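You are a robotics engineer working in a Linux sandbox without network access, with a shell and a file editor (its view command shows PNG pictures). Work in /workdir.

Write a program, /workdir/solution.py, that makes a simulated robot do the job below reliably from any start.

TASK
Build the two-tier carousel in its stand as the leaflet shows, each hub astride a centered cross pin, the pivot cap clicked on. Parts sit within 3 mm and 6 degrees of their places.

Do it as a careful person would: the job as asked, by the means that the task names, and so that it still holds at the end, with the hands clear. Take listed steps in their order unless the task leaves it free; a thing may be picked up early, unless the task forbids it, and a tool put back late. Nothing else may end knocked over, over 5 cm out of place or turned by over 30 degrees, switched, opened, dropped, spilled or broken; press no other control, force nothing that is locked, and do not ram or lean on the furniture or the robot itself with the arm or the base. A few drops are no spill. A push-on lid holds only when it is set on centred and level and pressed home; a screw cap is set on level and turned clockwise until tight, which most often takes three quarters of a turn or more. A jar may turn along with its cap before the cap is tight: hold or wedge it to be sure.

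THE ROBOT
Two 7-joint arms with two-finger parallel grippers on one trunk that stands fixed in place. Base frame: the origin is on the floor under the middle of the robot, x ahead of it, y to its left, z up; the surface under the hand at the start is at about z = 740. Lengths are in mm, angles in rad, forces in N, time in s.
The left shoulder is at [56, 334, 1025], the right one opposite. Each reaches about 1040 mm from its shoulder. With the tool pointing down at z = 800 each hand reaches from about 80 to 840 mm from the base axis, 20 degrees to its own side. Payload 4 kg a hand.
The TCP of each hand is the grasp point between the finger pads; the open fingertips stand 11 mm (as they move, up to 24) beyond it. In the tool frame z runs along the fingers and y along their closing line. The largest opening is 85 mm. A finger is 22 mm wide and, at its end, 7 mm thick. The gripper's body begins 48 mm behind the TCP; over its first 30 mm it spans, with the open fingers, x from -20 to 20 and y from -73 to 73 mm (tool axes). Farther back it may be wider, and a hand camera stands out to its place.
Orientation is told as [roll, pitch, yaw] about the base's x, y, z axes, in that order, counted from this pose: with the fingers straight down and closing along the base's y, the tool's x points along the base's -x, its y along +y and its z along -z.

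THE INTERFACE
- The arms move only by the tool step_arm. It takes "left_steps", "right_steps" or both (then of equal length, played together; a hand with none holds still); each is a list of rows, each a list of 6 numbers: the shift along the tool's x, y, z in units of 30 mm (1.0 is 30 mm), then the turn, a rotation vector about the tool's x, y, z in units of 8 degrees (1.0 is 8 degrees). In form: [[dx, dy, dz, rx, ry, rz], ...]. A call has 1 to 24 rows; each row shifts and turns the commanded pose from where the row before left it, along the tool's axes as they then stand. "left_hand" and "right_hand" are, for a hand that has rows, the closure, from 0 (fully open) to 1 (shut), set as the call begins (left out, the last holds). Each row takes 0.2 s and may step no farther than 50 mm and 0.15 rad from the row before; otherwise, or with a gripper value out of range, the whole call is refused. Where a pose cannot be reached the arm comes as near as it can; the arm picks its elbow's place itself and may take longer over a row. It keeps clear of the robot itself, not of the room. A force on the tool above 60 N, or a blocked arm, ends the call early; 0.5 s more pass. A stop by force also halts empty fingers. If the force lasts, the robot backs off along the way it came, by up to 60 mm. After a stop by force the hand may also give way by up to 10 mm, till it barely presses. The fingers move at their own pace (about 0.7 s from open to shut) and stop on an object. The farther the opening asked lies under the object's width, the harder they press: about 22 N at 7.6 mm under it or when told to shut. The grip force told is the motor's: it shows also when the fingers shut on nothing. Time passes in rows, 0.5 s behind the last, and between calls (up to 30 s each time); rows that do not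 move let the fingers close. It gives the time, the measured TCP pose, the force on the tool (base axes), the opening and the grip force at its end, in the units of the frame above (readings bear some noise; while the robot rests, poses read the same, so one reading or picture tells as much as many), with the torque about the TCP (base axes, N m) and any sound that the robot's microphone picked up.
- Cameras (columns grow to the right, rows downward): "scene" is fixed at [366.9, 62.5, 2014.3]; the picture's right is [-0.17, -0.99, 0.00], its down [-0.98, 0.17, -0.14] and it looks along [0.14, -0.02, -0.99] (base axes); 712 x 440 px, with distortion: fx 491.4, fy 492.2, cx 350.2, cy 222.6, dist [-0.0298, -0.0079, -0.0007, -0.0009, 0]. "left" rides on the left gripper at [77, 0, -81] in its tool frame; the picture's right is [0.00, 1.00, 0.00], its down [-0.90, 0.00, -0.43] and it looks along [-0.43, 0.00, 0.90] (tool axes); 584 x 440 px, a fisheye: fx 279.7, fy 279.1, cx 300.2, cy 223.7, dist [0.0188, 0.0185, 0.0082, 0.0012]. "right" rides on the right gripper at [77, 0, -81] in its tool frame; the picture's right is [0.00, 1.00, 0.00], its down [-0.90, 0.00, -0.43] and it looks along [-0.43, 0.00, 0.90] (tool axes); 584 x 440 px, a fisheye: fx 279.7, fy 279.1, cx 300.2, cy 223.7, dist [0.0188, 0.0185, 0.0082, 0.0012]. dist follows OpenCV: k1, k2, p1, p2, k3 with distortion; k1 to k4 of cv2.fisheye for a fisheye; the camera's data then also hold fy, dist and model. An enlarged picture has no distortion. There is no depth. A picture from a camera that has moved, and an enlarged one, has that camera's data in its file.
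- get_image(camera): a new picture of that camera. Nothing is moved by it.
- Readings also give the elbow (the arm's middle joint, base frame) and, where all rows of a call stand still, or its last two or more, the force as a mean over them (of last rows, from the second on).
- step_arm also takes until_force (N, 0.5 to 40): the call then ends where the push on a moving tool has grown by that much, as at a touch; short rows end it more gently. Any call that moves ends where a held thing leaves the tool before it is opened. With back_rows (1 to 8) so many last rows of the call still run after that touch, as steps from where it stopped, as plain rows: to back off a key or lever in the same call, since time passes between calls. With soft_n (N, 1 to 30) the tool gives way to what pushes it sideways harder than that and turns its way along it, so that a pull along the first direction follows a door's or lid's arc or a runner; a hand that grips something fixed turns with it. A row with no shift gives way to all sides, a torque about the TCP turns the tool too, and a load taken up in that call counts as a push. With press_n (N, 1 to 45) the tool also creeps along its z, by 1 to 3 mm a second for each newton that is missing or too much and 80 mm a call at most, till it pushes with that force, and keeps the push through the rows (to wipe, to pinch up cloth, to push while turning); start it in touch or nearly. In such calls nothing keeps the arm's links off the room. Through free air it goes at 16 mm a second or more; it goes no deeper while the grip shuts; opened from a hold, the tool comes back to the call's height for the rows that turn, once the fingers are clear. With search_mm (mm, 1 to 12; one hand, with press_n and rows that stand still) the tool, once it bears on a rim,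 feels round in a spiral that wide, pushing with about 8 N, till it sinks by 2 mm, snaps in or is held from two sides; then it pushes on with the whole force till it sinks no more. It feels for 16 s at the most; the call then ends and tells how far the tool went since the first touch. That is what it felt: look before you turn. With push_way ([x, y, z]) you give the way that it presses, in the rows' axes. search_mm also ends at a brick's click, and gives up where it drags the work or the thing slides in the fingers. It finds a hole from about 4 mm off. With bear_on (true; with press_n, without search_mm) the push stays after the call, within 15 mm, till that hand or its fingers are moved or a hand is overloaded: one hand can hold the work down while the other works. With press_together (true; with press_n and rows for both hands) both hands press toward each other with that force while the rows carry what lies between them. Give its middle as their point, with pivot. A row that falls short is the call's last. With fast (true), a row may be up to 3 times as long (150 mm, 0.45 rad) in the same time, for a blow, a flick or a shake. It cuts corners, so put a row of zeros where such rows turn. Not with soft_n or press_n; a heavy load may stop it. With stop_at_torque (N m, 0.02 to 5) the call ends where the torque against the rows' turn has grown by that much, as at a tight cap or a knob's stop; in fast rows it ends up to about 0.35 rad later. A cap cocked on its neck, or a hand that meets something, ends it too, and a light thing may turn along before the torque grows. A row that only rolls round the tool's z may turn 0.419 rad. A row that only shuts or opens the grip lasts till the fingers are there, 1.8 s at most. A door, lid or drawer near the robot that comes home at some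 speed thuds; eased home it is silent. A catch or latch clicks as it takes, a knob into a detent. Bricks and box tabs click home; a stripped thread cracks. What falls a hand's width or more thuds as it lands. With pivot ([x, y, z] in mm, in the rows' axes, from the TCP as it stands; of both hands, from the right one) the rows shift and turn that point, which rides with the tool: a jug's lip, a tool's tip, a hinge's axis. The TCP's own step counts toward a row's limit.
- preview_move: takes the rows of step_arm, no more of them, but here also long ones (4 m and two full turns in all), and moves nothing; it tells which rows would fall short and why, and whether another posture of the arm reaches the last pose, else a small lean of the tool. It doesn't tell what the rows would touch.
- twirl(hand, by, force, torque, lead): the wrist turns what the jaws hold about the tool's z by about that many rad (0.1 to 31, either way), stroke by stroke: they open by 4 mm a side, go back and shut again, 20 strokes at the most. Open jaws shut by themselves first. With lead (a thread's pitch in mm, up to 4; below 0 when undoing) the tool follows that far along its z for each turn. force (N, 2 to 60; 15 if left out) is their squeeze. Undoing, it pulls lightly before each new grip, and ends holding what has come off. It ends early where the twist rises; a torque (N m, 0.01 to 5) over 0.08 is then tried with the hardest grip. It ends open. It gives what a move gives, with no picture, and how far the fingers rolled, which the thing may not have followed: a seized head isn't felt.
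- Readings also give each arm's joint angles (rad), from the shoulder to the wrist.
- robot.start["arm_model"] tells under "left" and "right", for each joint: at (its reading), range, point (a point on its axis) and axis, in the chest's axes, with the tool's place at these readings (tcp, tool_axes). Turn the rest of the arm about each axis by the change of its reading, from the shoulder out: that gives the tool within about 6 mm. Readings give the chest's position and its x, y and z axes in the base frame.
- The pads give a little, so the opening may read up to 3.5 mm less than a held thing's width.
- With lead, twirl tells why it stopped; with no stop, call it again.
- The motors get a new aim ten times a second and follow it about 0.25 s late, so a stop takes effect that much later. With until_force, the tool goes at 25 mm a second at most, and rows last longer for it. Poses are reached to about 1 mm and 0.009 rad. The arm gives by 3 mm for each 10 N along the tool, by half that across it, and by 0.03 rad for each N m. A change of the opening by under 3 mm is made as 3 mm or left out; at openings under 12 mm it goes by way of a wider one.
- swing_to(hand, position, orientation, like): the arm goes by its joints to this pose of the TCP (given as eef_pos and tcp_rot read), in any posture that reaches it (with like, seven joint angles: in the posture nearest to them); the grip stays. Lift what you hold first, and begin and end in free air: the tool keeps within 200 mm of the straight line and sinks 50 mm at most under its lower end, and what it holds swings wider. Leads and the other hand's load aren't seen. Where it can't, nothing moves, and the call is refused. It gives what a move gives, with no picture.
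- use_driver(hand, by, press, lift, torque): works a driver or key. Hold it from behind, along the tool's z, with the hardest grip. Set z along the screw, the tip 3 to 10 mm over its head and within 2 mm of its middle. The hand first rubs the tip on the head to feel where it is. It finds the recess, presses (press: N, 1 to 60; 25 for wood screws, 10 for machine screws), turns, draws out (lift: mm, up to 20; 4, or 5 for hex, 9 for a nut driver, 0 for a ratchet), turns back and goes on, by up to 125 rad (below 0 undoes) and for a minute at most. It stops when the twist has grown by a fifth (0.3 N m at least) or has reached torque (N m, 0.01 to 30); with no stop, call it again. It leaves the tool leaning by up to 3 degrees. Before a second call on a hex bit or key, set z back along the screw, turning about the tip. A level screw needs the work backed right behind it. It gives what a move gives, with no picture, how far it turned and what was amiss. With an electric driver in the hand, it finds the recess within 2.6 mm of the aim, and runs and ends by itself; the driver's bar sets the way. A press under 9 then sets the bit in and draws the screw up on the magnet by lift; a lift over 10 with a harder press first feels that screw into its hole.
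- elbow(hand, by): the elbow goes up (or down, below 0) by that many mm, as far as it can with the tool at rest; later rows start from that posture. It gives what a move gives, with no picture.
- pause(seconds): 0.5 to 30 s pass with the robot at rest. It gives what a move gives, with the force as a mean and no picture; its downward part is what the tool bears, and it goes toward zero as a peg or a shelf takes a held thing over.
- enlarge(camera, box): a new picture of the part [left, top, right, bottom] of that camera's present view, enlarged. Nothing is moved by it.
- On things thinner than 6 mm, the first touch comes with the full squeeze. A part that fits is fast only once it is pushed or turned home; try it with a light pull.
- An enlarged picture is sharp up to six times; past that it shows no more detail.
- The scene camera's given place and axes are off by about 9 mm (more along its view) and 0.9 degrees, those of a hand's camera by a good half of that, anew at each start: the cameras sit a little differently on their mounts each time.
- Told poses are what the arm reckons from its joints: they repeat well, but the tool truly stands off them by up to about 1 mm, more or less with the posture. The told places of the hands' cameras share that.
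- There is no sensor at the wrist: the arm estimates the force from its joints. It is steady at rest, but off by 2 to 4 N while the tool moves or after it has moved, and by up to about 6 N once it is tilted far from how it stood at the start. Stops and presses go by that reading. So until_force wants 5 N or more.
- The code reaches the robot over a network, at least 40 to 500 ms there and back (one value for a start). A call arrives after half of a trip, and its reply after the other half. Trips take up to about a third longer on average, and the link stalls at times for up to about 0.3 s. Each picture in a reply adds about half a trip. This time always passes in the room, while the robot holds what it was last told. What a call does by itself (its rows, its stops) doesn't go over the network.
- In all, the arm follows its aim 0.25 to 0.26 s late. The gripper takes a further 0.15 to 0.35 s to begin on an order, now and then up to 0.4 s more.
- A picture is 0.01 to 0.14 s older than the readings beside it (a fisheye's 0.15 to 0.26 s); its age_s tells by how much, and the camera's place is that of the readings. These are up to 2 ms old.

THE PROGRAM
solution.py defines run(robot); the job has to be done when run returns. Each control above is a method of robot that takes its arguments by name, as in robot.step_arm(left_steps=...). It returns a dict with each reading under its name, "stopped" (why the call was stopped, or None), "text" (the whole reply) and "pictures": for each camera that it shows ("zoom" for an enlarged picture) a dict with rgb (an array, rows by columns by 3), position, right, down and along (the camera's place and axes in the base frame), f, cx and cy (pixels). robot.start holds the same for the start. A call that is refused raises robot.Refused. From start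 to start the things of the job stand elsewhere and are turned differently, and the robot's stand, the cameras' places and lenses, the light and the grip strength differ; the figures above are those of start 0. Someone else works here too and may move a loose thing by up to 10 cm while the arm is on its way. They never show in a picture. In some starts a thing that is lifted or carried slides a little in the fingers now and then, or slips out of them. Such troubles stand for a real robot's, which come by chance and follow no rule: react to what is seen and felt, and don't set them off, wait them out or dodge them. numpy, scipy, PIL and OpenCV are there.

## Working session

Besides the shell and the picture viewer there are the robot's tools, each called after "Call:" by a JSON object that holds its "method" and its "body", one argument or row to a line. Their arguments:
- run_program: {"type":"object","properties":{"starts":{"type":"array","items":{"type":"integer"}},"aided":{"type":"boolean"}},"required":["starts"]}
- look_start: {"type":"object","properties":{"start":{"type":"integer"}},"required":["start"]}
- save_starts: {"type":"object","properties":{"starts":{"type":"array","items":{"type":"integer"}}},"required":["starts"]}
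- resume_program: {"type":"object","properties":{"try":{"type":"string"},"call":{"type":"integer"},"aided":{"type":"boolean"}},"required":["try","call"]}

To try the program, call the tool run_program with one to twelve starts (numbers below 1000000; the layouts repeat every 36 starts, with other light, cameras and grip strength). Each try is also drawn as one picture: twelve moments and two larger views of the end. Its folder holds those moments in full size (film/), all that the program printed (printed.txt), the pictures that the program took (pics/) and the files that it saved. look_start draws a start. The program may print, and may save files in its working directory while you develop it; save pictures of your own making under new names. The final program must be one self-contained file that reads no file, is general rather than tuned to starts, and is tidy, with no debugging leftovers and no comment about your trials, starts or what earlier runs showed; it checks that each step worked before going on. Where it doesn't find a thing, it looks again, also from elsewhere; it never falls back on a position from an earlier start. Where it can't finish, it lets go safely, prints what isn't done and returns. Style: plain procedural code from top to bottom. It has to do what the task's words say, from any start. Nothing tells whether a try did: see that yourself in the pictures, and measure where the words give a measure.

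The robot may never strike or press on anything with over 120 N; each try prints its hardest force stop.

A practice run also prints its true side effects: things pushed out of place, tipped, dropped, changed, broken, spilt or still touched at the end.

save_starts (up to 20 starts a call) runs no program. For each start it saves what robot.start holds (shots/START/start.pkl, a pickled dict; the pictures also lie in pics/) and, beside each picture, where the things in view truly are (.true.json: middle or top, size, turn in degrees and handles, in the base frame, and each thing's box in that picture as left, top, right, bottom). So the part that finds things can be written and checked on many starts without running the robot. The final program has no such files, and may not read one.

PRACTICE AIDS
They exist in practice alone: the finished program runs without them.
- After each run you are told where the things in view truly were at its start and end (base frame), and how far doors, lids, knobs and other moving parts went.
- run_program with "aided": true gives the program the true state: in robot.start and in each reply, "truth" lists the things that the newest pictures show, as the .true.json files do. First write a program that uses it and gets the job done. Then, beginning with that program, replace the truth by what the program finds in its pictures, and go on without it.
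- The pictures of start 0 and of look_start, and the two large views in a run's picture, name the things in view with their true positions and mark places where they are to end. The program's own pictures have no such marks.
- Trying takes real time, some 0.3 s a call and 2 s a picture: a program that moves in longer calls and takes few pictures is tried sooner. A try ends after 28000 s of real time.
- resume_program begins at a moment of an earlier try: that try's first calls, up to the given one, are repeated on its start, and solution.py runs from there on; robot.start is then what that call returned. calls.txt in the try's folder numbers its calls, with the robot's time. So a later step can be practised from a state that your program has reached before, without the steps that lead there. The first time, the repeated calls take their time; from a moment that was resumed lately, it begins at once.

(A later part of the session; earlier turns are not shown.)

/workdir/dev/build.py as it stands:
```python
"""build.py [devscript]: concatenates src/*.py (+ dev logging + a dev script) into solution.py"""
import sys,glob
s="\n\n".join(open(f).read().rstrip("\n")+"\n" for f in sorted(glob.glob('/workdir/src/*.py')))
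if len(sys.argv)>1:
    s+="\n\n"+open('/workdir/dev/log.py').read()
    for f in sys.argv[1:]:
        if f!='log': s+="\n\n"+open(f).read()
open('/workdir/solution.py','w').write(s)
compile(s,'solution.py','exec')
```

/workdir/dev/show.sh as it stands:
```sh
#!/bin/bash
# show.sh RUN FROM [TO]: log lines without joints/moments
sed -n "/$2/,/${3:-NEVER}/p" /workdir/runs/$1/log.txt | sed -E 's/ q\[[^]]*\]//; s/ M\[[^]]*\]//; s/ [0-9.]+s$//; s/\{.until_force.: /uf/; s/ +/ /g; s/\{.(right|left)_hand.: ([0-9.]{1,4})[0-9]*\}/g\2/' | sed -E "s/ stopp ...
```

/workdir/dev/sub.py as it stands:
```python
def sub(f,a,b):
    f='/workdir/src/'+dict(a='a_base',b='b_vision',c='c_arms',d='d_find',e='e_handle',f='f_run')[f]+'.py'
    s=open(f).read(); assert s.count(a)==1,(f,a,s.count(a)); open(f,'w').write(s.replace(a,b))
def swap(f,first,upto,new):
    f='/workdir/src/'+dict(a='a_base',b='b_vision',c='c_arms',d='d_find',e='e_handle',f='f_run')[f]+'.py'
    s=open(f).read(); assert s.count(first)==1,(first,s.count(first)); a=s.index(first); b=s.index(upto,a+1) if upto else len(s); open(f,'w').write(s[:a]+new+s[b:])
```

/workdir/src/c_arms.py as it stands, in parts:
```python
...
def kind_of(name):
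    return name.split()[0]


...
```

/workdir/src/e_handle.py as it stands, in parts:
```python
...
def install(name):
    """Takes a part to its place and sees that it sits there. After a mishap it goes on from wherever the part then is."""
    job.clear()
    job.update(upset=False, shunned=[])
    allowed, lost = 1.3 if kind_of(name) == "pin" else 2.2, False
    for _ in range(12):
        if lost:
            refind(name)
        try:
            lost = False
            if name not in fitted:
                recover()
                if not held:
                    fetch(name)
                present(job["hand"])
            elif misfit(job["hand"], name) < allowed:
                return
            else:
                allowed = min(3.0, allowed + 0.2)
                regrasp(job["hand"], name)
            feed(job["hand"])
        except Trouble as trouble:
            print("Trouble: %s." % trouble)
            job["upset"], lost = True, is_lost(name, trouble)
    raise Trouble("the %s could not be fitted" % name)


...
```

```bash
cd /workdir
for s in 36 38 41 43 46 48; do echo "== $s"; grep -a -e RESULT -e TROUBLE -e SLIP -e REFOUND runs/025_start$s/log.txt | cut -c1-150; done
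```

```text
== 36
RESULT pole 0.19 [-0.16 -0.25  0.8  -0.03 -0.14  0.38]
RESULT pin 1 21.1 [ -0.25  -0.81 -21.1   -2.42  -0.02  -0.24]
RESULT pin 1 0.4 [-0.04 -0.34 -0.4  -0.16  0.05 -0.14]
RESULT hub 1 0.24 [-0.14  0.47 -0.45  0.03 -0.06 -0.01]
RESULT tray 1 0.31 [-0.    0.14 -0.08  0.62  0.14  0.14]
RESULT partition 1 0.17 [0.06 0.15 0.87 0.13 0.04 0.21]
RESULT partition 2 0.22 [-0.11 -0.29  0.52  0.43  0.2  -0.06]
RESULT partition 3 0.3 [-0.49  0.35 -0.51 -0.58 -0.18  0.34]
RESULT partition 4 0.42 [ 0.02 -0.12 -0.06  0.1  -0.83 -0.01]
RESULT collar 1 0.08 [ 0.02 -0.09 -0.34  0.16 -0.01  0.07]
RESULT pin 2 22.1 [  0.23  -1.73 -22.1   -1.04   0.12   0.21]
RESULT pin 2 0.44 [ 0.53 -0.01 -0.44 -0.27 -0.1   0.14]
RESULT hub 2 0.29 [ 0.59  0.19 -0.41 -0.5  -0.32  0.1 ]
RESULT tray 2 0.22 [-0.33  0.36 -0.13  0.29 -0.43 -0.1 ]
RESULT partition 5 0.44 [ 0.88  0.09  0.08 -0.19  0.46  0.06]
RESULT partition 6 0.12 [ 0.16 -0.03 -0.25 -0.18 -0.25  0.05]
RESULT partition 7 0.34 [ 0.22 -0.24  1.04  0.23 -0.05 -0.07]
RESULT partition 8 0.17 [-0.1  -0.15  0.73  0.33 -0.01  0.06]
RESULT collar 2 0.35 [ 0.09 -0.03 -0.24  0.04  0.7  -0.09]
RESULT cap 0.22 [-0.45 -0.1   0.44 -0.03 -0.   -0.12]
== 38
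RESULT pole 0.3 [ 0.06 -0.59  0.48 -0.04  0.07 -0.05]
RESULT pin 1 21.17 [ 0.19 -1.18 21.17  0.91  0.08 -0.04]
RESULT pin 1 0.23 [-0.23 -0.45 -0.1  -0.03  0.04  0.14]
RESULT hub 1 0.35 [ 0.03  0.7  -0.25 -0.02  0.05  0.34]
RESULT tray 1 0.23 [-0.46 -0.12 -0.6   0.18 -0.   -0.15]
RESULT partition 1 0.22 [ 0.33 -0.09  0.38  0.43 -0.2  -0.1 ]
RESULT partition 2 0.42 [-0.83  0.04 -0.19  0.23  0.16 -0.05]
RESULT partition 3 0.12 [-0.14  0.24 -0.14 -0.05  0.24  0.06]
RESULT partition 4 0.41 [ 0.83  0.02 -0.3   0.11  0.36 -0.41]
RESULT collar 1 0.21 [-0.41 -0.12 -0.27  0.26  0.12 -0.14]
RESULT pin 2 23.34 [  0.5   -1.02 -23.34  -0.7   -0.07  -0.11]
RESULT pin 2 1.44 [ 0.58 -0.12  1.44 -0.02 -0.1  -0.12]
TROUBLE in hover the hub 2 is not where it was
REFOUND hub 2 [ 619.89 -323.75  760.13] rpy [-0.01  0.   -5.66]
RESULT hub 2 0.09 [-0.16  0.06 -0.3  -0.18  0.06 -0.03]
RESULT tray 2 0.37 [ 0.57  0.46 -0.03 -0.73  0.06 -0.01]
RESULT partition 5 0.81 [ 0.64  0.51  0.41 -1.61  0.62  0.08]
RESULT partition 6 0.14 [-0.06  0.25  0.16 -0.    0.28  0.  ]
RESULT partition 7 0.25 [-0.33  0.08 -0.05  0.18  0.49 -0.12]
RESULT partition 8 0.38 [-0.75 -0.02  0.12  0.26 -0.32 -0.05]
RESULT collar 2 0.39 [-0.01 -0.27 -0.37  0.64 -0.78 -0.15]
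RESULT cap 0.1 [-0.2   0.15  0.17 -0.03 -0.08  0.08]
== 41
RESULT pole 0.59 [-0.03  0.23  1.29 -0.19 -0.18 -0.1 ]
RESULT pin 1 20.81 [ 0.35 -1.18 20.81  1.13  0.05 -0.1 ]
RESULT pin 1 0.42 [ 0.44 -0.28 -0.42  0.07  0.21  0.01]
RESULT hub 1 0.27 [ 0.36 -0.07 -0.48  0.53 -0.08 -0.13]
RESULT tray 1 0.16 [-0.32  0.17 -0.21  0.25  0.08 -0.2 ]
RESULT partition 1 0.55 [-0.53  0.07  0.71  0.56 -1.08 -0.21]
RESULT partition 2 0.21 [ 0.42 -0.21 -0.32  0.08  0.05 -0.12]
RESULT partition 3 0.39 [-0.15  0.19  0.1  -0.54 -0.77  0.33]
RESULT partition 4 0.14 [-0.07  0.28 -0.61 -0.19 -0.17  0.04]
RESULT collar 1 0.11 [ 0.05  0.02 -0.19 -0.11 -0.21 -0.17]
RESULT pin 2 22.42 [ -0.36  -1.25 -22.42  -0.77   0.32  -0.26]
RESULT pin 2 0.31 [-0.03  0.36  0.31 -0.21 -0.06  0.05]
TROUBLE in fetch the hub 2 is no longer under the fingers
REFOUND hub 2 [ 697.19 -269.58  759.93] rpy [ 0.02  0.01 -1.86]
RESULT hub 2 0.17 [ 0.35  0.34 -0.37  0.11 -0.07 -0.15]
RESULT tray 2 0.31 [ 0.02  0.05 -0.22 -0.04  0.61  0.06]
RESULT partition 5 0.39 [ 0.06  0.28  0.32 -0.2  -0.78 -0.19]
RESULT partition 6 0.18 [ 0.36  0.19 -1.39 -0.08  0.23  0.08]
RESULT partition 7 0.64 [ 0.04  0.3   1.34 -0.51 -0.02  0.04]
RESULT partition 8 0.51 [ 0.19  0.17  1.21 -0.65 -0.21  0.16]
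RESULT collar 2 0.34 [-0.48  0.69 -0.18 -0.2  -0.02  0.03]
RESULT cap 0.1 [-0.19  0.14  0.28  0.05  0.19 -0.  ]
== 43
RESULT pole 0.32 [ 0.01 -0.65  0.54 -0.21  0.1   0.44]
RESULT pin 1 21.83 [-0.74 -1.75 21.83  0.26 -0.05 -0.19]
RESULT pin 1 1.1 [ 0.05 -0.39  1.1   0.05 -0.1  -0.06]
RESULT hub 1 0.35 [-0.21  0.7  -0.62 -0.06  0.   -0.58]
RESULT tray 1 0.31 [-0.04  0.62  0.09  0.37 -0.22  0.02]
RESULT partition 1 0.42 [-0.67  0.04  1.12  0.02 -0.33  0.09]
RESULT partition 2 0.17 [-0.25 -0.24  0.14  0.34 -0.16 -0.01]
RESULT partition 3 0.32 [ 0.36 -0.18 -0.48  0.01 -0.64 -0.  ]
RESULT partition 4 0.5 [-1.   -0.18 -0.19  0.12  0.44 -0.11]
RESULT collar 1 0.14 [-0.29 -0.24 -0.3   0.03  0.12  0.07]
RESULT pin 2 22.09 [-0.49 -1.58 22.09  0.57  0.23 -0.1 ]
RESULT pin 2 0.34 [-0.63  0.01 -0.34  0.05 -0.12 -0.14]
RESULT hub 2 0.15 [-0.2   0.3  -0.49 -0.3  -0.16  0.24]
RESULT tray 2 0.2 [-0.01  0.13 -0.14 -0.39  0.02 -0.18]
RESULT partition 5 0.25 [-0.3   0.21  0.95 -0.07  0.28 -0.05]
RESULT partition 6 0.25 [-0.3   0.39  0.65 -0.5   0.32  0.24]
RESULT partition 7 0.19 [ 0.22  0.11 -1.02 -0.02  0.37  0.25]
RESULT partition 8 0.61 [ 1.21  0.12 -0.49 -0.01 -0.07  0.17]
RESULT collar 2 0.49 [-0.97 -0.14 -0.05  0.07 -0.58  0.03]
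RESULT cap 0.09 [ 0.17 -0.01  0.14 -0.19  0.18  0.02]
== 46
RESULT pole 0.35 [ 0.16 -0.71  0.61  0.3   0.12  0.33]
RESULT pin 1 22.65 [ -0.3   -1.4  -22.65  -0.83  -0.06  -0.06]
RESULT pin 1 0.18 [ 0.12 -0.35  0.04 -0.17 -0.13  0.08]
RESULT hub 1 0.42 [-0.33 -0.28 -0.6   0.83  0.02 -0.06]
RESULT tray 1 0.18 [ 0.2  -0.07 -0.66  0.35 -0.13  0.03]
RESULT partition 1 0.56 [-0.8  -0.01  1.26  0.48 -0.25 -0.04]
RESULT partition 2 1.02 [-0.83  0.1   1.72 -0.02 -0.25 -0.18]
RESULT partition 3 0.29 [-0.38 -0.11 -0.66  0.27  0.58  0.01]
RESULT partition 4 0.61 [ 1.21 -0.15 -0.16  0.14  0.43 -0.19]
RESULT collar 1 0.13 [-0.13  0.19 -0.23 -0.02 -0.25  0.16]
RESULT pin 2 21.07 [ -0.5   -1.35 -21.07  -0.77   0.15  -0.05]
RESULT pin 2 0.7 [-0.07 -0.11 -0.7  -0.34  0.11  0.2 ]
RESULT hub 2 0.17 [-0.09 -0.33 -0.85  0.25 -0.26 -0.06]
RESULT tray 2 0.24 [-0.47 -0.35  0.17 -0.45  0.01 -0.02]
RESULT partition 5 0.35 [-0.44  0.12 -0.46 -0.25 -0.7  -0.2 ]
RESULT partition 6 0.91 [-0.78  0.08  1.61 -0.39  1.76 -0.2 ]
RESULT partition 7 0.42 [ 0.83 -0.02 -1.14  0.09  0.22 -0.23]
RESULT partition 8 0.26 [-0.52 -0.06 -0.56 -0.05 -0.03  0.03]
RESULT collar 2 0.15 [-0.    0.04 -0.09 -0.29  0.03 -0.04]
RESULT cap 0.13 [-0.04  0.01  0.23 -0.25 -0.26  0.15]
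== 48
RESULT pole 0.17 [-0.03  0.33  0.84  0.34 -0.08  0.08]
RESULT pin 1 21.18 [ 0.09 -1.25 21.18  0.78  0.16  0.15]
RESULT pin 1 0.25 [-0.07 -0.09 -0.25  0.49 -0.26 -0.08]
RESULT hub 1 0.14 [ 0.28  0.12 -0.32 -0.24 -0.04 -0.04]
RESULT tray 1 0.29 [-0.08 -0.57 -0.45  0.17  0.09 -0.14]
RESULT partition 1 0.22 [ 0.34  0.42  0.63 -0.43  0.29 -0.2 ]
RESULT partition 2 0.18 [ 0.2   0.36  0.06 -0.17  0.18  0.05]
RESULT partition 3 0.57 [ 0.21  0.44 -1.68 -0.06  1.12  0.12]
RESULT partition 4 0.24 [ 0.49 -0.08 -0.32  0.08 -0.31  0.24]
TROUBLE in fetch the collar 1 is no longer under the fingers
REFOUND collar 1 [ 754.   -245.2   760.22] rpy [ 0.01  0.   91.67]
RESULT collar 1 0.32 [ 0.23  0.63 -0.19 -0.09  0.35  0.01]
RESULT pin 2 20.18 [  0.49  -0.41 -20.18  -2.34  -0.81   0.1 ]
RESULT pin 2 0.17 [ 0.14 -0.35 -0.02 -0.   -0.11 -0.11]
RESULT hub 2 0.24 [-0.35  0.48 -0.56  0.08  0.06 -0.02]
RESULT tray 2 0.19 [-0.07  0.37  0.44  0.06 -0.07  0.1 ]
RESULT partition 5 0.36 [-0.31 -0.44  0.89  0.19 -0.71 -0.16]
RESULT partition 6 0.29 [-0.55  0.3   0.35 -0.4  -0.58  0.09]
RESULT partition 7 0.37 [ 0.74  0.19  0.35 -0.19  0.28  0.22]
RESULT partition 8 0.54 [ 0.48 -0.74  1.24 -0.45  0.01 -0.65]
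RESULT collar 2 0.21 [-0.1   0.01 -0.24  0.13  0.42 -0.07]
RESULT cap 0.34 [ 0.67  0.34  0.33 -0.15  0.08 -0.05]
```

View /workdir/runs/025_start48/film.png

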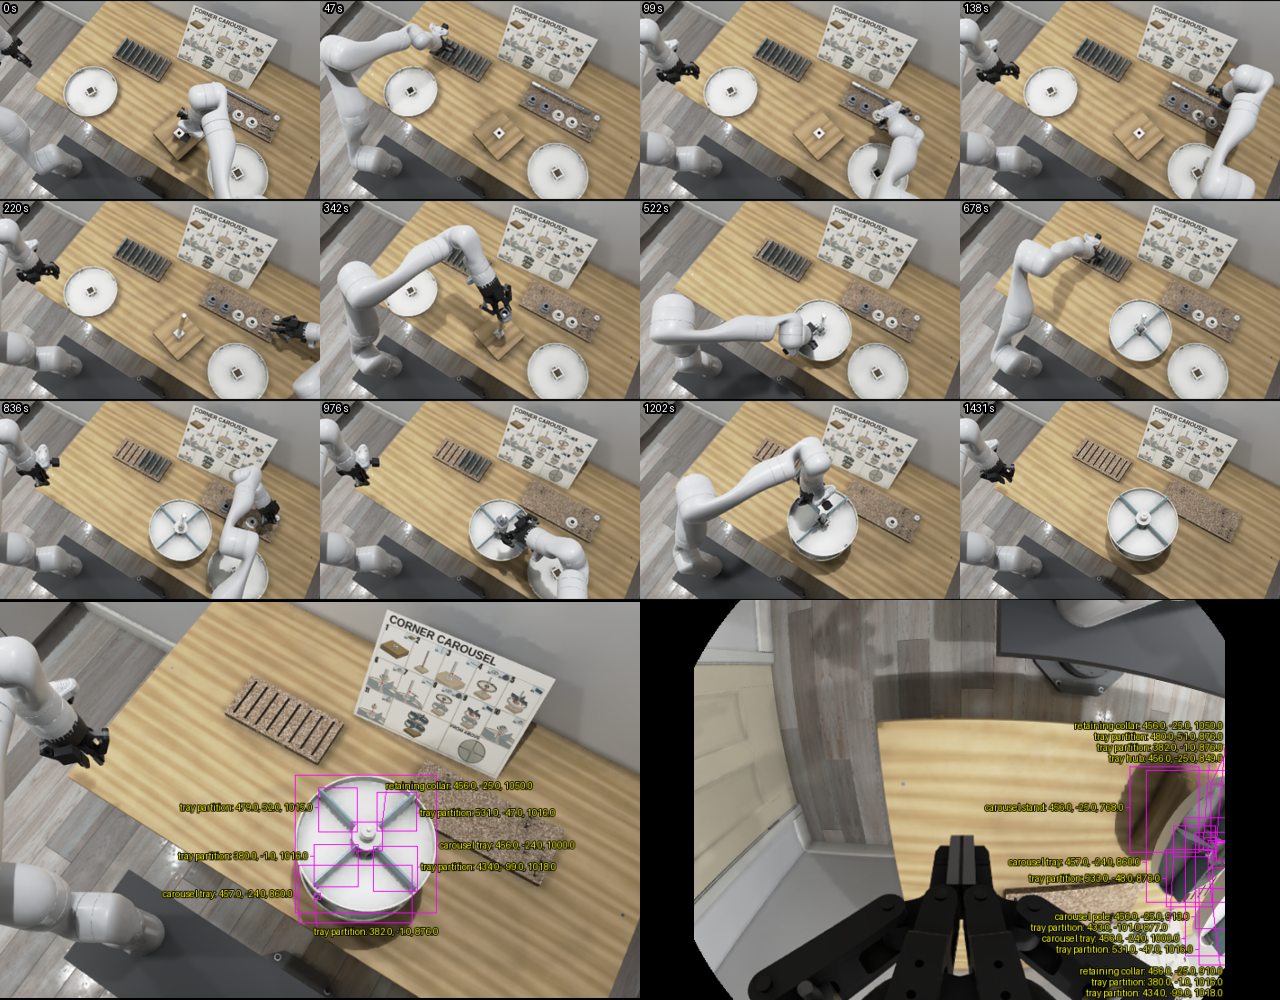

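```bash
cd /workdir; dev/show.sh 025_start38 "RESULT pin 2 23" "SNAPSHOT pin2 " | head -60; dev/show.sh 025_start43 "RESULT pin 1 21" "SNAPSHOT pin1 " | head -60
```

```text
RESULT pin 2 23.34 [ 0.5 -1.02 -23.34 -0.7 -0.07 -0.11]
>> regrasp right pin 2
 #624 t841 step_ r n9 uf8} p[408.2, -143.4, 993.7] F[-2.0, 0.6, 1.1] w21.8 
 #625 t842 step_ r n2 uf8} p[406.0, -139.8, 989.4] F[-1.7, 0.3, 2.4] w21.8 
 #627 t844 step_ r n1 g1.0 p[406.3, -139.9, 989.5] F[-1.5, 1.4, 2.4] w5.9 
>> feed right
 #628 t846 step_ r n4 uf10} p[392.3, -127.9, 991.1] F[0.8, -0.9, 1.5] w5.9 
 #629 t847 step_ r n5 uf7} p[387.8, -124.5, 990.8] F[0.4, 1.1, -0.5] w5.9 
 fit139 pin INHAND v[631] s=0.71 d=[-0.11 -0.05 0.27 -0. -0.01 -0. ] [-16.04 -0.05 37.19] rpy [-48.01 -0. 90. ]
 fit140 pole v[631] s=0.59 d=[-0.02 -0.08 -0. 0.01 -0. 0. ] [364.3 -96.11 796.23] rpy [ -0.03 0.06 -40.77]
 #632 t850 step_ r n1 g0.74 p[387.9, -124.5, 990.7] F[0.3, 0.9, -0.4] w21.8 
>> misfit right pin 2
 #633 t852 step_ r n10 uf10} p[405.0, -156.5, 1025.5] F[-1.6, 1.6, -1.5] w21.8 
 #634 t853 step_ r n2 p[386.0, -177.7, 1014.9] F[-1.9, 1.7, 2.4] w21.8 
 #637 t856 step_ r n3 p[423.4, -133.9, 1035.4] F[-0.2, 0.6, -0.7] w21.8 
 #640 t858 step_ r n2 p[404.5, -156.0, 1025.3] F[-1.3, 1.0, 1.8] w21.8 
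 fit141 pole v[636, 639] s=0.62 d=[-0.47 0.19 0.02 -0.07 -0.07 0. ] [364.06 -95.66 796.25] rpy [ -0.1 -0.01 -40.77]
 fit142 pin v[636, 639] s=0.51 d=[ 0.15 0.06 0.88 0.06 -0.2 -0. ] [362.84 -94.85 974.94] rpy [ 89.95 20.07 -130.88]
RESULT pin 2 1.44 [ 0.58 -0.12 1.44 -0.02 -0.1 -0.12]
SNAPSHOT pin2 call 640
RESULT pin 1 21.83 [-0.74 -1.75 21.83 0.26 -0.05 -0.19]
>> regrasp right pin 1
 #194 t331 step_ r n9 uf8} p[353.9, -135.6, 848.6] F[-0.1, -1.0, 0.5] w22.0 
 #195 t332 step_ r n2 uf8} p[356.8, -139.5, 846.2] F[0.4, -2.0, -0.1] w22.0 
 #197 t335 step_ r n1 p[358.5, -139.2, 845.9] F[0.7, -1.4, -0.7] w22.0 
 #199 t338 step_ r n1 g1.0 p[358.4, -139.2, 846.0] F[0.7, -1.5, -0.4] w6.0 
>> feed right
 #200 t339 step_ r n4 uf10} p[374.3, -141.1, 847.1] F[-0.2, -1.3, -2.2] w6.0 
 #201 t341 step_ r n4 uf7} p[380.2, -141.6, 847.1] F[-0.3, -1.1, -1.1] w6.0 
 fit23 pin INHAND v[203] s=0.65 d=[ 0.31 0.02 -0.33 -0. 0.05 -0. ] [-16.23 0.02 36.6 ] rpy [-132.05 -0. -90. ]
 fit24 pole v[203] s=0.68 d=[ 0.74 -0.04 0.12 -0. 0.01 0.01] [ 415.18 -157.73 796.02] rpy [-0.18 0.05 -8.63]
 #204 t345 step_ r n1 g0.74 p[380.2, -141.6, 847.2] F[-0.3, -1.3, -1.0] w22.0 
>> misfit right pin 1
 #205 t348 step_ r n10 uf10} p[350.2, -112.8, 875.7] F[0.8, -0.3, -1.4] w22.0 
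 #206 t349 step_ r n2 p[353.9, -90.5, 856.0] F[0.9, -2.1, -0.3] w22.0 
 #209 t352 step_ r n3 p[347.3, -135.8, 894.5] F[-0.1, -1.1, -1.8] w22.0 
 #212 t355 step_ r n2 p[350.5, -113.3, 875.1] F[0.6, -2.0, -0.8] w22.0 
 fit25 pole v[208, 211] s=0.65 d=[ 0.01 0.28 0.05 0.04 0. -0.05] [ 415.23 -157.46 796.07] rpy [-0.14 0.06 -8.68]
 fit26 pin v[208, 211] s=0.62 d=[ 0.24 -0.13 0.5 0.11 -0.02 -0. ] [ 414.15 -157.49 834.82] rpy [ 90.06 -40.19 -98.76]
RESULT pin 1 1.1 [ 0.05 -0.39 1.1 0.05 -0.1 -0.06]
SNAPSHOT pin1 call 212
```

```bash
cd /workdir; grep -a -l "SLIP\|left the tool" runs/*/log.txt; grep -a "SLIP\|left the tool" runs/*/log.txt | cut -c1-230; grep -a -c "TROUBLE" runs/025*/log.txt
python3 - <<'E'
exec(open('dev/sub.py').read())
sub('e','allowed, lost = 1.3 if kind_of(name) == "pin" else 2.2, False','allowed, lost = 0.8 if kind_of(name) == "pin" else 2.2, False')
E
python3 dev/build.py log
```

```text
runs/018_start10/log.txt
runs/019_start1/log.txt
runs/019_start9/log.txt
runs/021_start4/log.txt
runs/023_start9/log.txt
runs/018_start10/log.txt:  #306 t450 step_ l n4  p[490.9, 277.1, 847.8] F[0.5, 1.2, -2.8] M[0.34, -0.07, -0.19] w52.4 q[0.58 0.8  0.06 1.64 0.62 1.2  0.66] stopped in row 4 (left hand): the held thing left the tool; the commanded 
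runs/019_start1/log.txt:  #742 t1176 SLIP in step_arm the partition 4 slipped out of the fingers [423.84  -4.76 908.39] rpy [  0.1    0.52 -29.77] stopped in row 7 (left hand): the held thing left the tool; the commanded pose is n
runs/019_start9/log.txt:  #171 t281 SLIP in step_arm the pin 1 slipped out of the fingers [ 560.79 -619.78  799.47] rpy [90.   -0.09  0.24] stopped in row 7 (right hand): the held thing left the tool; the commanded pose is now the
runs/021_start4/log.txt:  #114 t202 SLIP in step_arm the pole slipped out of the fingers [ 821.62 -222.68  807.17] rpy [90.09 -0.55  3.04] stopped in row 7 (right hand): the held thing left the tool; the commanded pose is now the 
runs/021_start4/log.txt:  #286 t479 SLIP in step_arm the hub 1 slipped out of the fingers [ 737.08 -226.77  785.44] rpy [-0.   -0.13  3.16] stopped in row 7 (right hand): the held thing left the tool; the commanded pose is now the
runs/021_start4/log.txt:  #333 t544 SLIP in step_arm the hub 1 slipped out of the fingers [ 745.4  -199.65  841.5 ] rpy [-0.17  0.17  1.37] stopped in row 4 (right hand): the held thing left the tool; the commanded pose is now the
runs/021_start4/log.txt:  #870 t1372 SLIP in step_arm the hub 2 slipped out of the fingers [ 740.62 -300.25  801.32] rpy [ 0.   -0.23  3.32] stopped in row 2 (right hand): the held thing left the tool; the commanded pose is now th
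runs/023_start9/log.txt:  #200 t336 SLIP in step_arm the pole slipped out of the fingers [ 640.86 -328.54  797.64] rpy [ 84.02 -20.09   9.68] stopped in row 7 (right hand): the held thing left the tool; the commanded pose is now t
runs/025_start36/log.txt:0
runs/025_start38/log.txt:1
runs/025_start41/log.txt:1
runs/025_start43/log.txt:0
runs/025_start46/log.txt:0
runs/025_start48/log.txt:1
```

Call:
{"method": "run_program", "body": {
  "starts": [37,39,40,42,44,45,47,49]
}}

```text
start 37: the program ran to its end; ended at 1819 s after 1351 calls; force stops 0; side effects: none; picture: runs/026_start37/film.png
truly, at the start (base frame, mm): carousel stand middle [489.0, -49.0, 768.0], turned 60.0 degrees; carousel pole middle [777.0, -365.0, 781.0], turned 0.0 degrees; cross pin middle [669.0, -543.0, 775.0], turned -90.0 degrees; tray hub middle [692.0, -248.0, 778.0], turned -90.0 degrees; carousel tray middle [420.0, 308.0, 753.0], turned -146.0 degrees; tray partition middle [714.0, 335.0, 771.0], turned 1.0 degrees; tray partition middle [715.0, 299.0, 771.0], turned 1.0 degrees; tray partition middle [716.0, 263.0, 771.0], turned 1.0 degrees; tray partition middle [716.0, 227.0, 771.0], turned 1.0 degrees; retaining collar middle [693.0, -395.0, 769.0], turned -90.0 degrees; cross pin middle [709.0, -543.0, 775.0], turned -90.0 degrees; tray hub middle [692.0, -321.0, 778.0], turned -90.0 degrees; carousel tray middle [430.0, -444.0, 753.0], turned 125.0 degrees; tray partition middle [717.0, 191.0, 771.0], turned 1.0 degrees; tray partition middle [718.0, 155.0, 771.0], turned 1.0 degrees; tray partition middle [719.0, 119.0, 771.0], turned 1.0 degrees
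truly, at the end (base frame, mm): carousel stand middle [490.0, -49.0, 768.0], turned 60.0 degrees; carousel pole middle [490.0, -49.0, 913.0], turned 150.0 degrees; cross pin middle [489.0, -49.0, 835.0], turned -30.0 degrees; tray hub middle [490.0, -49.0, 849.0], turned -120.0 degrees; carousel tray middle [491.0, -49.0, 860.0], turned -120.0 degrees; tray partition middle [451.0, -116.0, 878.0], turned 60.0 degrees; tray partition middle [531.0, 19.0, 875.0], turned 60.0 degrees; tray partition middle [561.0, -90.0, 876.0], turned -30.0 degrees; tray partition middle [423.0, -9.0, 876.0], turned -30.0 degrees; retaining collar middle [490.0, -49.0, 910.0], turned -41.0 degrees; cross pin middle [492.0, -50.0, 975.0], turned -29.0 degrees; tray hub middle [490.0, -48.0, 989.0], turned -118.0 degrees; carousel tray middle [490.0, -48.0, 1000.0], turned -118.0 degrees; tray partition middle [421.0, -10.0, 1016.0], turned -28.0 degrees; tray partition middle [559.0, -85.0, 1016.0], turned -28.0 degrees; tray partition middle [453.0, -117.0, 1017.0], turned -118.0 degrees
The carousel is built.

start 39: the program ran to its end; ended at 1432 s after 1095 calls; force stops 0; side effects: none; picture: runs/026_start39/film.png
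truly, at the start (base frame, mm): carousel stand middle [470.0, -72.0, 768.0], turned -153.0 degrees; carousel pole middle [836.0, -303.0, 781.0], turned -1.0 degrees; cross pin middle [722.0, -478.0, 775.0], turned -91.0 degrees; tray hub middle [754.0, -184.0, 778.0], turned -91.0 degrees; carousel tray middle [489.0, 381.0, 753.0], turned -100.0 degrees; tray partition middle [765.0, 386.0, 771.0], turned 0.0 degrees; tray partition middle [765.0, 350.0, 771.0], turned 0.0 degrees; tray partition middle [765.0, 314.0, 771.0], turned 0.0 degrees; tray partition middle [765.0, 278.0, 771.0], turned 0.0 degrees; retaining collar middle [751.0, -331.0, 769.0], turned -91.0 degrees; cross pin middle [762.0, -479.0, 775.0], turned -91.0 degrees; tray hub middle [752.0, -257.0, 778.0], turned -91.0 degrees; carousel tray middle [496.0, -409.0, 753.0], turned 27.0 degrees; tray partition middle [765.0, 242.0, 771.0], turned 0.0 degrees; tray partition middle [765.0, 206.0, 771.0], turned 0.0 degrees; tray partition middle [765.0, 170.0, 771.0], turned 0.0 degrees
truly, at the end (base frame, mm): carousel stand middle [471.0, -73.0, 768.0], turned -153.0 degrees; carousel pole middle [471.0, -73.0, 913.0], turned 117.0 degrees; cross pin middle [471.0, -73.0, 835.0], turned -62.0 degrees; tray hub middle [471.0, -72.0, 849.0], turned 28.0 degrees; carousel tray middle [471.0, -72.0, 860.0], turned -152.0 degrees; tray partition middle [435.0, -2.0, 876.0], turned -62.0 degrees; tray partition middle [509.0, -142.0, 876.0], turned -62.0 degrees; tray partition middle [402.0, -109.0, 877.0], turned 28.0 degrees; tray partition middle [542.0, -34.0, 876.0], turned -152.0 degrees; retaining collar middle [471.0, -73.0, 910.0], turned -59.0 degrees; cross pin middle [471.0,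 -73.0, 975.0], turned -61.0 degrees; tray hub middle [471.0, -72.0, 989.0], turned 28.0 degrees; carousel tray middle [471.0, -72.0, 1000.0], turned 28.0 degrees; tray partition middle [402.0, -109.0, 1017.0], turned 28.0 degrees; tray partition middle [541.0, -34.0, 1016.0], turned 28.0 degrees; tray partition middle [509.0, -141.0, 1016.0], turned -62.0 degrees
The carousel is built.

start 40: the program ran to its end; ended at 1833 s after 1458 calls; force stops 0; side effects: none; picture: runs/026_start40/film.png
truly, at the start (base frame, mm): carousel stand middle [505.0, -86.0, 768.0], turned 102.0 degrees; carousel pole middle [827.0, -340.0, 781.0], turned 3.0 degrees; cross pin middle [726.0, -523.0, 775.0], turned -87.0 degrees; tray hub middle [737.0, -227.0, 778.0], turned -87.0 degrees; carousel tray middle [495.0, 320.0, 753.0], turned -174.0 degrees; tray partition middle [765.0, 386.0, 771.0], turned 0.0 degrees; tray partition middle [765.0, 350.0, 771.0], turned 0.0 degrees; tray partition middle [765.0, 314.0, 771.0], turned 0.0 degrees; tray partition middle [765.0, 278.0, 771.0], turned 0.0 degrees; retaining collar middle [744.0, -374.0, 769.0], turned -87.0 degrees; cross pin middle [766.0, -521.0, 775.0], turned -87.0 degrees; tray hub middle [740.0, -300.0, 778.0], turned -87.0 degrees; carousel tray middle [493.0, -420.0, 753.0], turned 160.0 degrees; tray partition middle [765.0, 242.0, 771.0], turned 0.0 degrees; tray partition middle [765.0, 206.0, 771.0], turned 0.0 degrees; tray partition middle [765.0, 170.0, 771.0], turned 0.0 degrees
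truly, at the end (base frame, mm): carousel stand middle [505.0, -86.0, 768.0], turned 102.0 degrees; carousel pole middle [505.0, -86.0, 913.0], turned 12.0 degrees; cross pin middle [501.0, -87.0, 835.0], turned 12.0 degrees; tray hub middle [505.0, -86.0, 849.0], turned -78.0 degrees; carousel tray middle [505.0, -85.0, 860.0], turned 102.0 degrees; tray partition middle [583.0, -69.0, 876.0], turned 12.0 degrees; tray partition middle [428.0, -101.0, 876.0], turned 12.0 degrees; tray partition middle [489.0, -8.0, 875.0], turned -78.0 degrees; tray partition middle [522.0, -162.0, 878.0], turned -78.0 degrees; retaining collar middle [505.0, -85.0, 910.0], turned -60.0 degrees; cross pin middle [505.0, -86.0, 975.0], turned 11.0 degrees; tray hub middle [505.0, -86.0, 989.0], turned -79.0 degrees; carousel tray middle [505.0, -86.0, 1000.0], turned -169.0 degrees; tray partition middle [491.0, -6.0, 1016.0], turned -80.0 degrees; tray partition middle [520.0, -165.0, 1016.0], turned -79.0 degrees; tray partition middle [427.0, -101.0, 1016.0], turned 11.0 degrees
The carousel is built.

start 42: the program ran to its end; ended at 1701 s after 1086 calls; force stops 0; side effects: none; picture: runs/026_start42/film.png
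truly, at the start (base frame, mm): carousel stand middle [517.0, 8.0, 768.0], turned 121.0 degrees; carousel pole middle [842.0, -210.0, 781.0], turned 0.0 degrees; cross pin middle [733.0, -388.0, 775.0], turned -90.0 degrees; tray hub middle [757.0, -93.0, 778.0], turned -90.0 degrees; carousel tray middle [510.0, 456.0, 753.0], turned 79.0 degrees; tray partition middle [775.0, 484.0, 771.0], turned 0.0 degrees; tray partition middle [775.0, 448.0, 771.0], turned 0.0 degrees; tray partition middle [775.0, 412.0, 771.0], turned 0.0 degrees; tray partition middle [775.0, 376.0, 771.0], turned 0.0 degrees; retaining collar middle [757.0, -240.0, 769.0], turned -90.0 degrees; cross pin middle [773.0, -388.0, 775.0], turned -90.0 degrees; tray hub middle [757.0, -166.0, 778.0], turned -90.0 degrees; carousel tray middle [504.0, -367.0, 753.0], turned 172.0 degrees; tray partition middle [775.0, 340.0, 771.0], turned 0.0 degrees; tray partition middle [775.0, 304.0, 771.0], turned 0.0 degrees; tray partition middle [775.0, 268.0, 771.0], turned 0.0 degrees
truly, at the end (base frame, mm): carousel stand middle [517.0, 8.0, 768.0], turned 121.0 degrees; carousel pole middle [517.0, 8.0, 913.0], turned 121.0 degrees; cross pin middle [518.0, 7.0, 835.0], turned -59.0 degrees; tray hub middle [518.0, 8.0, 849.0], turned -149.0 degrees; carousel tray middle [518.0, 9.0, 860.0], turned 31.0 degrees; tray partition middle [477.0, 77.0, 876.0], turned -59.0 degrees; tray partition middle [559.0, -58.0, 876.0], turned 121.0 degrees; tray partition middle [451.0, -32.0, 877.0], turned 31.0 degrees; tray partition middle [587.0, 51.0, 876.0], turned -149.0 degrees; retaining collar middle [518.0, 8.0, 910.0], turned -71.0 degrees; cross pin middle [517.0, 8.0, 975.0], turned -59.0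 degrees; tray hub middle [517.0, 8.0, 989.0], turned -150.0 degrees; carousel tray middle [517.0, 8.0, 1000.0], turned 30.0 degrees; tray partition middle [556.0, -60.0, 1016.0], turned -60.0 degrees; tray partition middle [477.0, 77.0, 1016.0], turned -60.0 degrees; tray partition middle [585.0, 48.0, 1016.0], turned 30.0 degrees
The carousel is built.

start 44: the program ran to its end; ended at 1987 s after 1310 calls; force stops 0; side effects: none; picture: runs/026_start44/film.png
truly, at the start (base frame, mm): carousel stand middle [333.0, -160.0, 768.0], turned 5.0 degrees; carousel pole middle [657.0, -441.0, 781.0], turned -2.0 degrees; cross pin middle [541.0, -615.0, 775.0], turned -92.0 degrees; tray hub middle [576.0, -321.0, 778.0], turned -92.0 degrees; carousel tray middle [342.0, 200.0, 753.0], turned -170.0 degrees; tray partition middle [621.0, 286.0, 771.0], turned -2.0 degrees; tray partition middle [620.0, 250.0, 771.0], turned -2.0 degrees; tray partition middle [619.0, 214.0, 771.0], turned -2.0 degrees; tray partition middle [617.0, 178.0, 771.0], turned -2.0 degrees; retaining collar middle [571.0, -468.0, 769.0], turned -92.0 degrees; cross pin middle [581.0, -616.0, 775.0], turned -92.0 degrees; tray hub middle [573.0, -394.0, 778.0], turned -92.0 degrees; carousel tray middle [354.0, -420.0, 753.0], turned 87.0 degrees; tray partition middle [616.0, 142.0, 771.0], turned -2.0 degrees; tray partition middle [615.0, 106.0, 771.0], turned -2.0 degrees; tray partition middle [614.0, 70.0, 771.0], turned -2.0 degrees
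truly, at the end (base frame, mm): carousel stand middle [334.0, -160.0, 768.0], turned 4.0 degrees; carousel pole middle [334.0, -160.0, 913.0], turned -86.0 degrees; cross pin middle [334.0, -159.0, 835.0], turned -87.0 degrees; tray hub middle [334.0, -161.0, 849.0], turned 3.0 degrees; carousel tray middle [334.0, -161.0, 860.0], turned 94.0 degrees; tray partition middle [414.0, -156.0, 876.0], turned 4.0 degrees; tray partition middle [254.0, -166.0, 877.0], turned -176.0 degrees; tray partition middle [329.0, -81.0, 876.0], turned 94.0 degrees; tray partition middle [339.0, -240.0, 876.0], turned -86.0 degrees; retaining collar middle [334.0, -161.0, 910.0], turned -42.0 degrees; cross pin middle [334.0, -160.0, 975.0], turned -86.0 degrees; tray hub middle [334.0, -160.0, 989.0], turned 4.0 degrees; carousel tray middle [334.0, -160.0, 1000.0], turned 94.0 degrees; tray partition middle [255.0, -166.0, 1017.0], turned 4.0 degrees; tray partition middle [413.0, -153.0, 1016.0], turned 4.0 degrees; tray partition middle [340.0, -238.0, 1016.0], turned -85.0 degrees
The carousel is built.

start 45: the program ran to its end; ended at 1468 s after 1112 calls; force stops 0; side effects: none; picture: runs/026_start45/film.png
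truly, at the start (base frame, mm): carousel stand middle [344.0, -154.0, 768.0], turned -124.0 degrees; carousel pole middle [671.0, -442.0, 781.0], turned 0.0 degrees; cross pin middle [560.0, -620.0, 775.0], turned -90.0 degrees; tray hub middle [586.0, -325.0, 778.0], turned -90.0 degrees; carousel tray middle [366.0, 251.0, 753.0], turned 176.0 degrees; tray partition middle [625.0, 283.0, 771.0], turned -3.0 degrees; tray partition middle [624.0, 247.0, 771.0], turned -3.0 degrees; tray partition middle [622.0, 211.0, 771.0], turned -3.0 degrees; tray partition middle [621.0, 175.0, 771.0], turned -3.0 degrees; retaining collar middle [586.0, -472.0, 769.0], turned -90.0 degrees; cross pin middle [600.0, -620.0, 775.0], turned -90.0 degrees; tray hub middle [586.0, -398.0, 778.0], turned -90.0 degrees; carousel tray middle [325.0, -563.0, 753.0], turned 156.0 degrees; tray partition middle [619.0, 139.0, 771.0], turned -3.0 degrees; tray partition middle [617.0, 103.0, 771.0], turned -3.0 degrees; tray partition middle [616.0, 67.0, 771.0], turned -3.0 degrees
truly, at the end (base frame, mm): carousel stand middle [343.0, -154.0, 768.0], turned -124.0 degrees; carousel pole middle [343.0, -154.0, 913.0], turned -34.0 degrees; cross pin middle [343.0, -154.0, 835.0], turned 146.0 degrees; tray hub middle [343.0, -154.0, 849.0], turned -124.0 degrees; carousel tray middle [343.0, -155.0, 860.0], turned -124.0 degrees; tray partition middle [277.0, -111.0, 876.0], turned 146.0 degrees; tray partition middle [409.0, -199.0, 876.0], turned -34.0 degrees; tray partition middle [299.0, -221.0, 875.0], turned -124.0 degrees; tray partition middle [387.0, -89.0, 878.0], turned 56.0 degrees; retaining collar middle [343.0, -154.0, 910.0], turned -34.0 degrees; cross pin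 middle [343.0, -154.0, 975.0], turned 146.0 degrees; tray hub middle [344.0, -154.0, 989.0], turned -124.0 degrees; carousel tray middle [344.0, -154.0, 1000.0], turned -34.0 degrees; tray partition middle [300.0, -220.0, 1017.0], turned 56.0 degrees; tray partition middle [388.0, -88.0, 1016.0], turned 56.0 degrees; tray partition middle [409.0, -198.0, 1016.0], turned -34.0 degrees
The carousel is built.

start 47: the program ran to its end; ended at 1448 s after 1082 calls; force stops 0; side effects: none; picture: runs/026_start47/film.png
truly, at the start (base frame, mm): carousel stand middle [477.0, -11.0, 768.0], turned -19.0 degrees; carousel pole middle [788.0, -320.0, 781.0], turned -2.0 degrees; cross pin middle [673.0, -494.0, 775.0], turned -92.0 degrees; tray hub middle [706.0, -200.0, 778.0], turned -92.0 degrees; carousel tray middle [415.0, 324.0, 753.0], turned -160.0 degrees; tray partition middle [747.0, 383.0, 771.0], turned -7.0 degrees; tray partition middle [742.0, 348.0, 771.0], turned -7.0 degrees; tray partition middle [737.0, 312.0, 771.0], turned -7.0 degrees; tray partition middle [733.0, 276.0, 771.0], turned -7.0 degrees; retaining collar middle [702.0, -347.0, 769.0], turned -92.0 degrees; cross pin middle [713.0, -495.0, 775.0], turned -92.0 degrees; tray hub middle [704.0, -273.0, 778.0], turned -92.0 degrees; carousel tray middle [444.0, -404.0, 753.0], turned -159.0 degrees; tray partition middle [728.0, 240.0, 771.0], turned -7.0 degrees; tray partition middle [724.0, 205.0, 771.0], turned -7.0 degrees; tray partition middle [719.0, 169.0, 771.0], turned -7.0 degrees
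truly, at the end (base frame, mm): carousel stand middle [477.0, -11.0, 768.0], turned -19.0 degrees; carousel pole middle [477.0, -11.0, 913.0], turned 161.0 degrees; cross pin middle [477.0, -11.0, 835.0], turned -19.0 degrees; tray hub middle [477.0, -11.0, 849.0], turned -109.0 degrees; carousel tray middle [477.0, -11.0, 860.0], turned -109.0 degrees; tray partition middle [403.0, 15.0, 876.0], turned -19.0 degrees; tray partition middle [552.0, -36.0, 876.0], turned -19.0 degrees; tray partition middle [451.0, -85.0, 877.0], turned -109.0 degrees; tray partition middle [503.0, 64.0, 875.0], turned -109.0 degrees; retaining collar middle [477.0, -11.0, 910.0], turned -68.0 degrees; cross pin middle [477.0, -11.0, 975.0], turned -19.0 degrees; tray hub middle [477.0, -11.0, 989.0], turned -109.0 degrees; carousel tray middle [477.0, -10.0, 1000.0], turned -19.0 degrees; tray partition middle [552.0, -36.0, 1016.0], turned -19.0 degrees; tray partition middle [403.0, 16.0, 1016.0], turned -19.0 degrees; tray partition middle [504.0, 65.0, 1015.0], turned -109.0 degrees
The carousel is built.

start 49: the program ran to its end; ended at 1458 s after 1083 calls; force stops 0; side effects: none; picture: runs/026_start49/film.png
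truly, at the start (base frame, mm): carousel stand middle [489.0, -69.0, 768.0], turned 82.0 degrees; carousel pole middle [805.0, -275.0, 781.0], turned 6.0 degrees; cross pin middle [715.0, -463.0, 775.0], turned -84.0 degrees; tray hub middle [708.0, -167.0, 778.0], turned -84.0 degrees; carousel tray middle [489.0, 298.0, 753.0], turned 116.0 degrees; tray partition middle [765.0, 436.0, 771.0], turned 0.0 degrees; tray partition middle [765.0, 400.0, 771.0], turned 0.0 degrees; tray partition middle [765.0, 364.0, 771.0], turned 0.0 degrees; tray partition middle [765.0, 328.0, 771.0], turned 0.0 degrees; retaining collar middle [724.0, -314.0, 769.0], turned -84.0 degrees; cross pin middle [755.0, -459.0, 775.0], turned -84.0 degrees; tray hub middle [716.0, -240.0, 778.0], turned -84.0 degrees; carousel tray middle [471.0, -363.0, 753.0], turned 5.0 degrees; tray partition middle [765.0, 292.0, 771.0], turned 0.0 degrees; tray partition middle [765.0, 256.0, 771.0], turned 0.0 degrees; tray partition middle [765.0, 220.0, 771.0], turned 0.0 degrees
truly, at the end (base frame, mm): carousel stand middle [490.0, -70.0, 768.0], turned 82.0 degrees; carousel pole middle [490.0, -69.0, 913.0], turned 172.0 degrees; cross pin middle [490.0, -70.0, 835.0], turned -7.0 degrees; tray hub middle [489.0, -69.0, 849.0], turned -98.0 degrees; carousel tray middle [489.0, -69.0, 860.0], turned -8.0 degrees; tray partition middle [500.0, 10.0, 875.0], turned -97.0 degrees; tray partition middle [479.0, -147.0, 877.0], turned -98.0 degrees; tray partition middle [411.0, -58.0, 876.0], turned -8.0 degrees; tray partition middle [568.0, -79.0, 876.0], turned -7.0 degrees; retaining collar middle [490.0, -69.0, 910.0], turned -59.0 degrees; cross pin middle [491.0, -70.0, 975.0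], turned -8.0 degrees; tray hub middle [490.0, -69.0, 989.0], turned -98.0 degrees; carousel tray middle [490.0, -69.0, 1000.0], turned -7.0 degrees; tray partition middle [411.0, -59.0, 1016.0], turned -7.0 degrees; tray partition middle [569.0, -79.0, 1016.0], turned -7.0 degrees; tray partition middle [480.0, -147.0, 1017.0], turned -98.0 degrees
The carousel is built.
```

```bash
cd /workdir
for s in 37 39 40 42 44 45 47 49; do echo "== $s"; grep -a -e "RESULT p[io]" -e TROUBLE -e SLIP -e REFOUND -e "RESULT.* [1-9][0-9]*\.[0-9]* \[" runs/026_start$s/log.txt | cut -c1-150; done
```

```text
== 37
RESULT pole 0.16 [-0.08 -0.31  0.76 -0.29 -0.2   0.15]
RESULT pin 1 22.87 [ -0.05  -1.27 -22.87  -2.31   0.26   0.09]
RESULT pin 1 0.58 [-0.   -0.51 -0.58 -0.4   0.09 -0.18]
  #229 t349 SLIP in swing_to the hub 1 slipped out of the fingers [ 703.69 -232.42  867.48] rpy [ 0.08 -0.69 -0.61] stopped (right hand): the held thi
TROUBLE in present the hub 1 slipped out of the fingers
RESULT pin 2 21.11 [  0.23  -1.11 -21.11  -1.02   0.1    0.13]
RESULT pin 2 0.75 [ 0.06 -0.34  0.75 -0.15 -0.04 -0.  ]
RESULT tray 2 1.18 [-0.23 -0.19  0.02 -0.2   1.47  2.33]
RESULT partition 7 10.64 [ 0.14  0.23 11.34 -0.23 11.87  0.06]
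== 39
RESULT pole 0.28 [ 0.21  0.32  0.51 -0.56 -0.02  0.18]
RESULT pin 1 22.2 [ -0.23  -1.11 -22.2   -1.     0.13  -0.02]
RESULT pin 1 1.02 [ 0.09 -0.37 -1.02 -0.25 -0.32 -0.05]
RESULT pin 1 0.24 [-0.21 -0.48  0.07  0.01 -0.24  0.05]
RESULT pin 2 20.62 [-0.29 -0.   20.62  2.38 -0.32 -0.01]
RESULT pin 2 0.45 [-0.12  0.24  0.45  0.09 -0.06 -0.05]
== 40
RESULT pole 0.35 [ 0.14 -0.69  0.43 -0.34 -0.07 -0.35]
RESULT pin 1 19.07 [ -0.38  -0.16 -19.07  -0.14   0.26   0.25]
RESULT pin 1 0.82 [-0.76  0.44  0.82 -0.26 -0.04  0.23]
  #288 t407 SLIP in step_arm the tray 1 slipped out of the fingers [493.67 318.94 820.12] rpy [-0.09  0.23 96.12] stopped in row 4 (left hand): the he
TROUBLE in fetch the tray 1 slipped out of the fingers
RESULT pin 2 21.61 [ -0.24  -1.9  -21.61  -1.01   0.34  -0.36]
RESULT pin 2 0.19 [-0.28 -0.24  0.19 -0.15 -0.07  0.09]
TROUBLE in enter the tray 2 does not go in
== 42
RESULT pole 0.22 [ 0.1  -0.45  0.56 -0.25 -0.2  -0.4 ]
RESULT pin 1 22.44 [  0.31  -1.11 -22.44  -2.4    0.17  -0.03]
RESULT pin 1 0.22 [-0.43 -0.06 -0.2   0.15  0.09  0.  ]
RESULT pin 2 21.02 [  0.46  -0.9  -21.02  -2.13  -0.59   0.08]
RESULT pin 2 0.21 [-0.42 -0.26 -0.11 -0.12 -0.01 -0.06]
== 44
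TROUBLE in feed the pole does not go home
REFOUND socket [ 334.42 -159.99  795.82] rpy [-0.09 -0.01 94.33]
RESULT pole 0.14 [ 0.01 -0.28  0.75 -0.23 -0.09 -0.1 ]
RESULT pin 1 22.3 [  0.28  -1.14 -22.3   -0.66  -0.33   0.05]
RESULT pin 1 0.8 [-0.21 -0.45 -0.8  -0.03  0.01 -0.17]
RESULT pin 2 22.8 [ 0.25 -1.67 22.8   0.87 -0.03 -0.09]
RESULT pin 2 1.17 [ 0.32 -0.2   1.17  0.1   0.   -0.06]
RESULT pin 2 0.35 [ 0.41 -0.16 -0.35  0.23 -0.27 -0.07]
RESULT partition 7 1.35 [-2.7  -0.08  0.29  0.39 -1.12  0.26]
== 45
RESULT pole 0.28 [-0.01 -0.57  0.66  0.06  0.1   0.04]
RESULT pin 1 22.76 [  0.14  -1.7  -22.76  -0.48   0.23   0.05]
RESULT pin 1 0.33 [ 0.09 -0.63  0.33  0.03 -0.04 -0.  ]
RESULT pin 2 23.33 [  0.02  -1.81 -23.33  -0.52   0.14  -0.08]
RESULT pin 2 0.43 [ 0.45  0.07  0.43  0.01 -0.28 -0.12]
== 47
RESULT pole 0.25 [-0.05 -0.5   0.61 -0.29 -0.06  0.02]
RESULT pin 1 22.12 [  0.19  -1.04 -22.12  -2.24   0.12   0.15]
RESULT pin 1 0.24 [-0.16 -0.47 -0.11 -0.27  0.18 -0.09]
RESULT pin 2 21.0 [ 0.13 -1.29 21.    0.89  0.08 -0.08]
RESULT pin 2 0.15 [ 0.3  -0.27  0.12  0.13  0.1   0.01]
== 49
RESULT pole 0.58 [ 0.27  0.09  0.25 -0.29 -0.33  1.15]
RESULT pin 1 21.69 [ -0.49   0.15 -21.69  -0.16   0.12  -0.16]
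RESULT pin 1 3.09 [ 0.33 -0.11 -3.09 -1.49  0.39 -0.33]
RESULT pin 1 0.29 [ 0.32 -0.36  0.29 -0.35  0.26 -0.08]
RESULT pin 2 21.94 [  0.25  -1.35 -21.94  -0.7    0.31  -0.13]
RESULT pin 2 0.3 [ 0.59  0.15  0.12 -0.   -0.38 -0.06]
```

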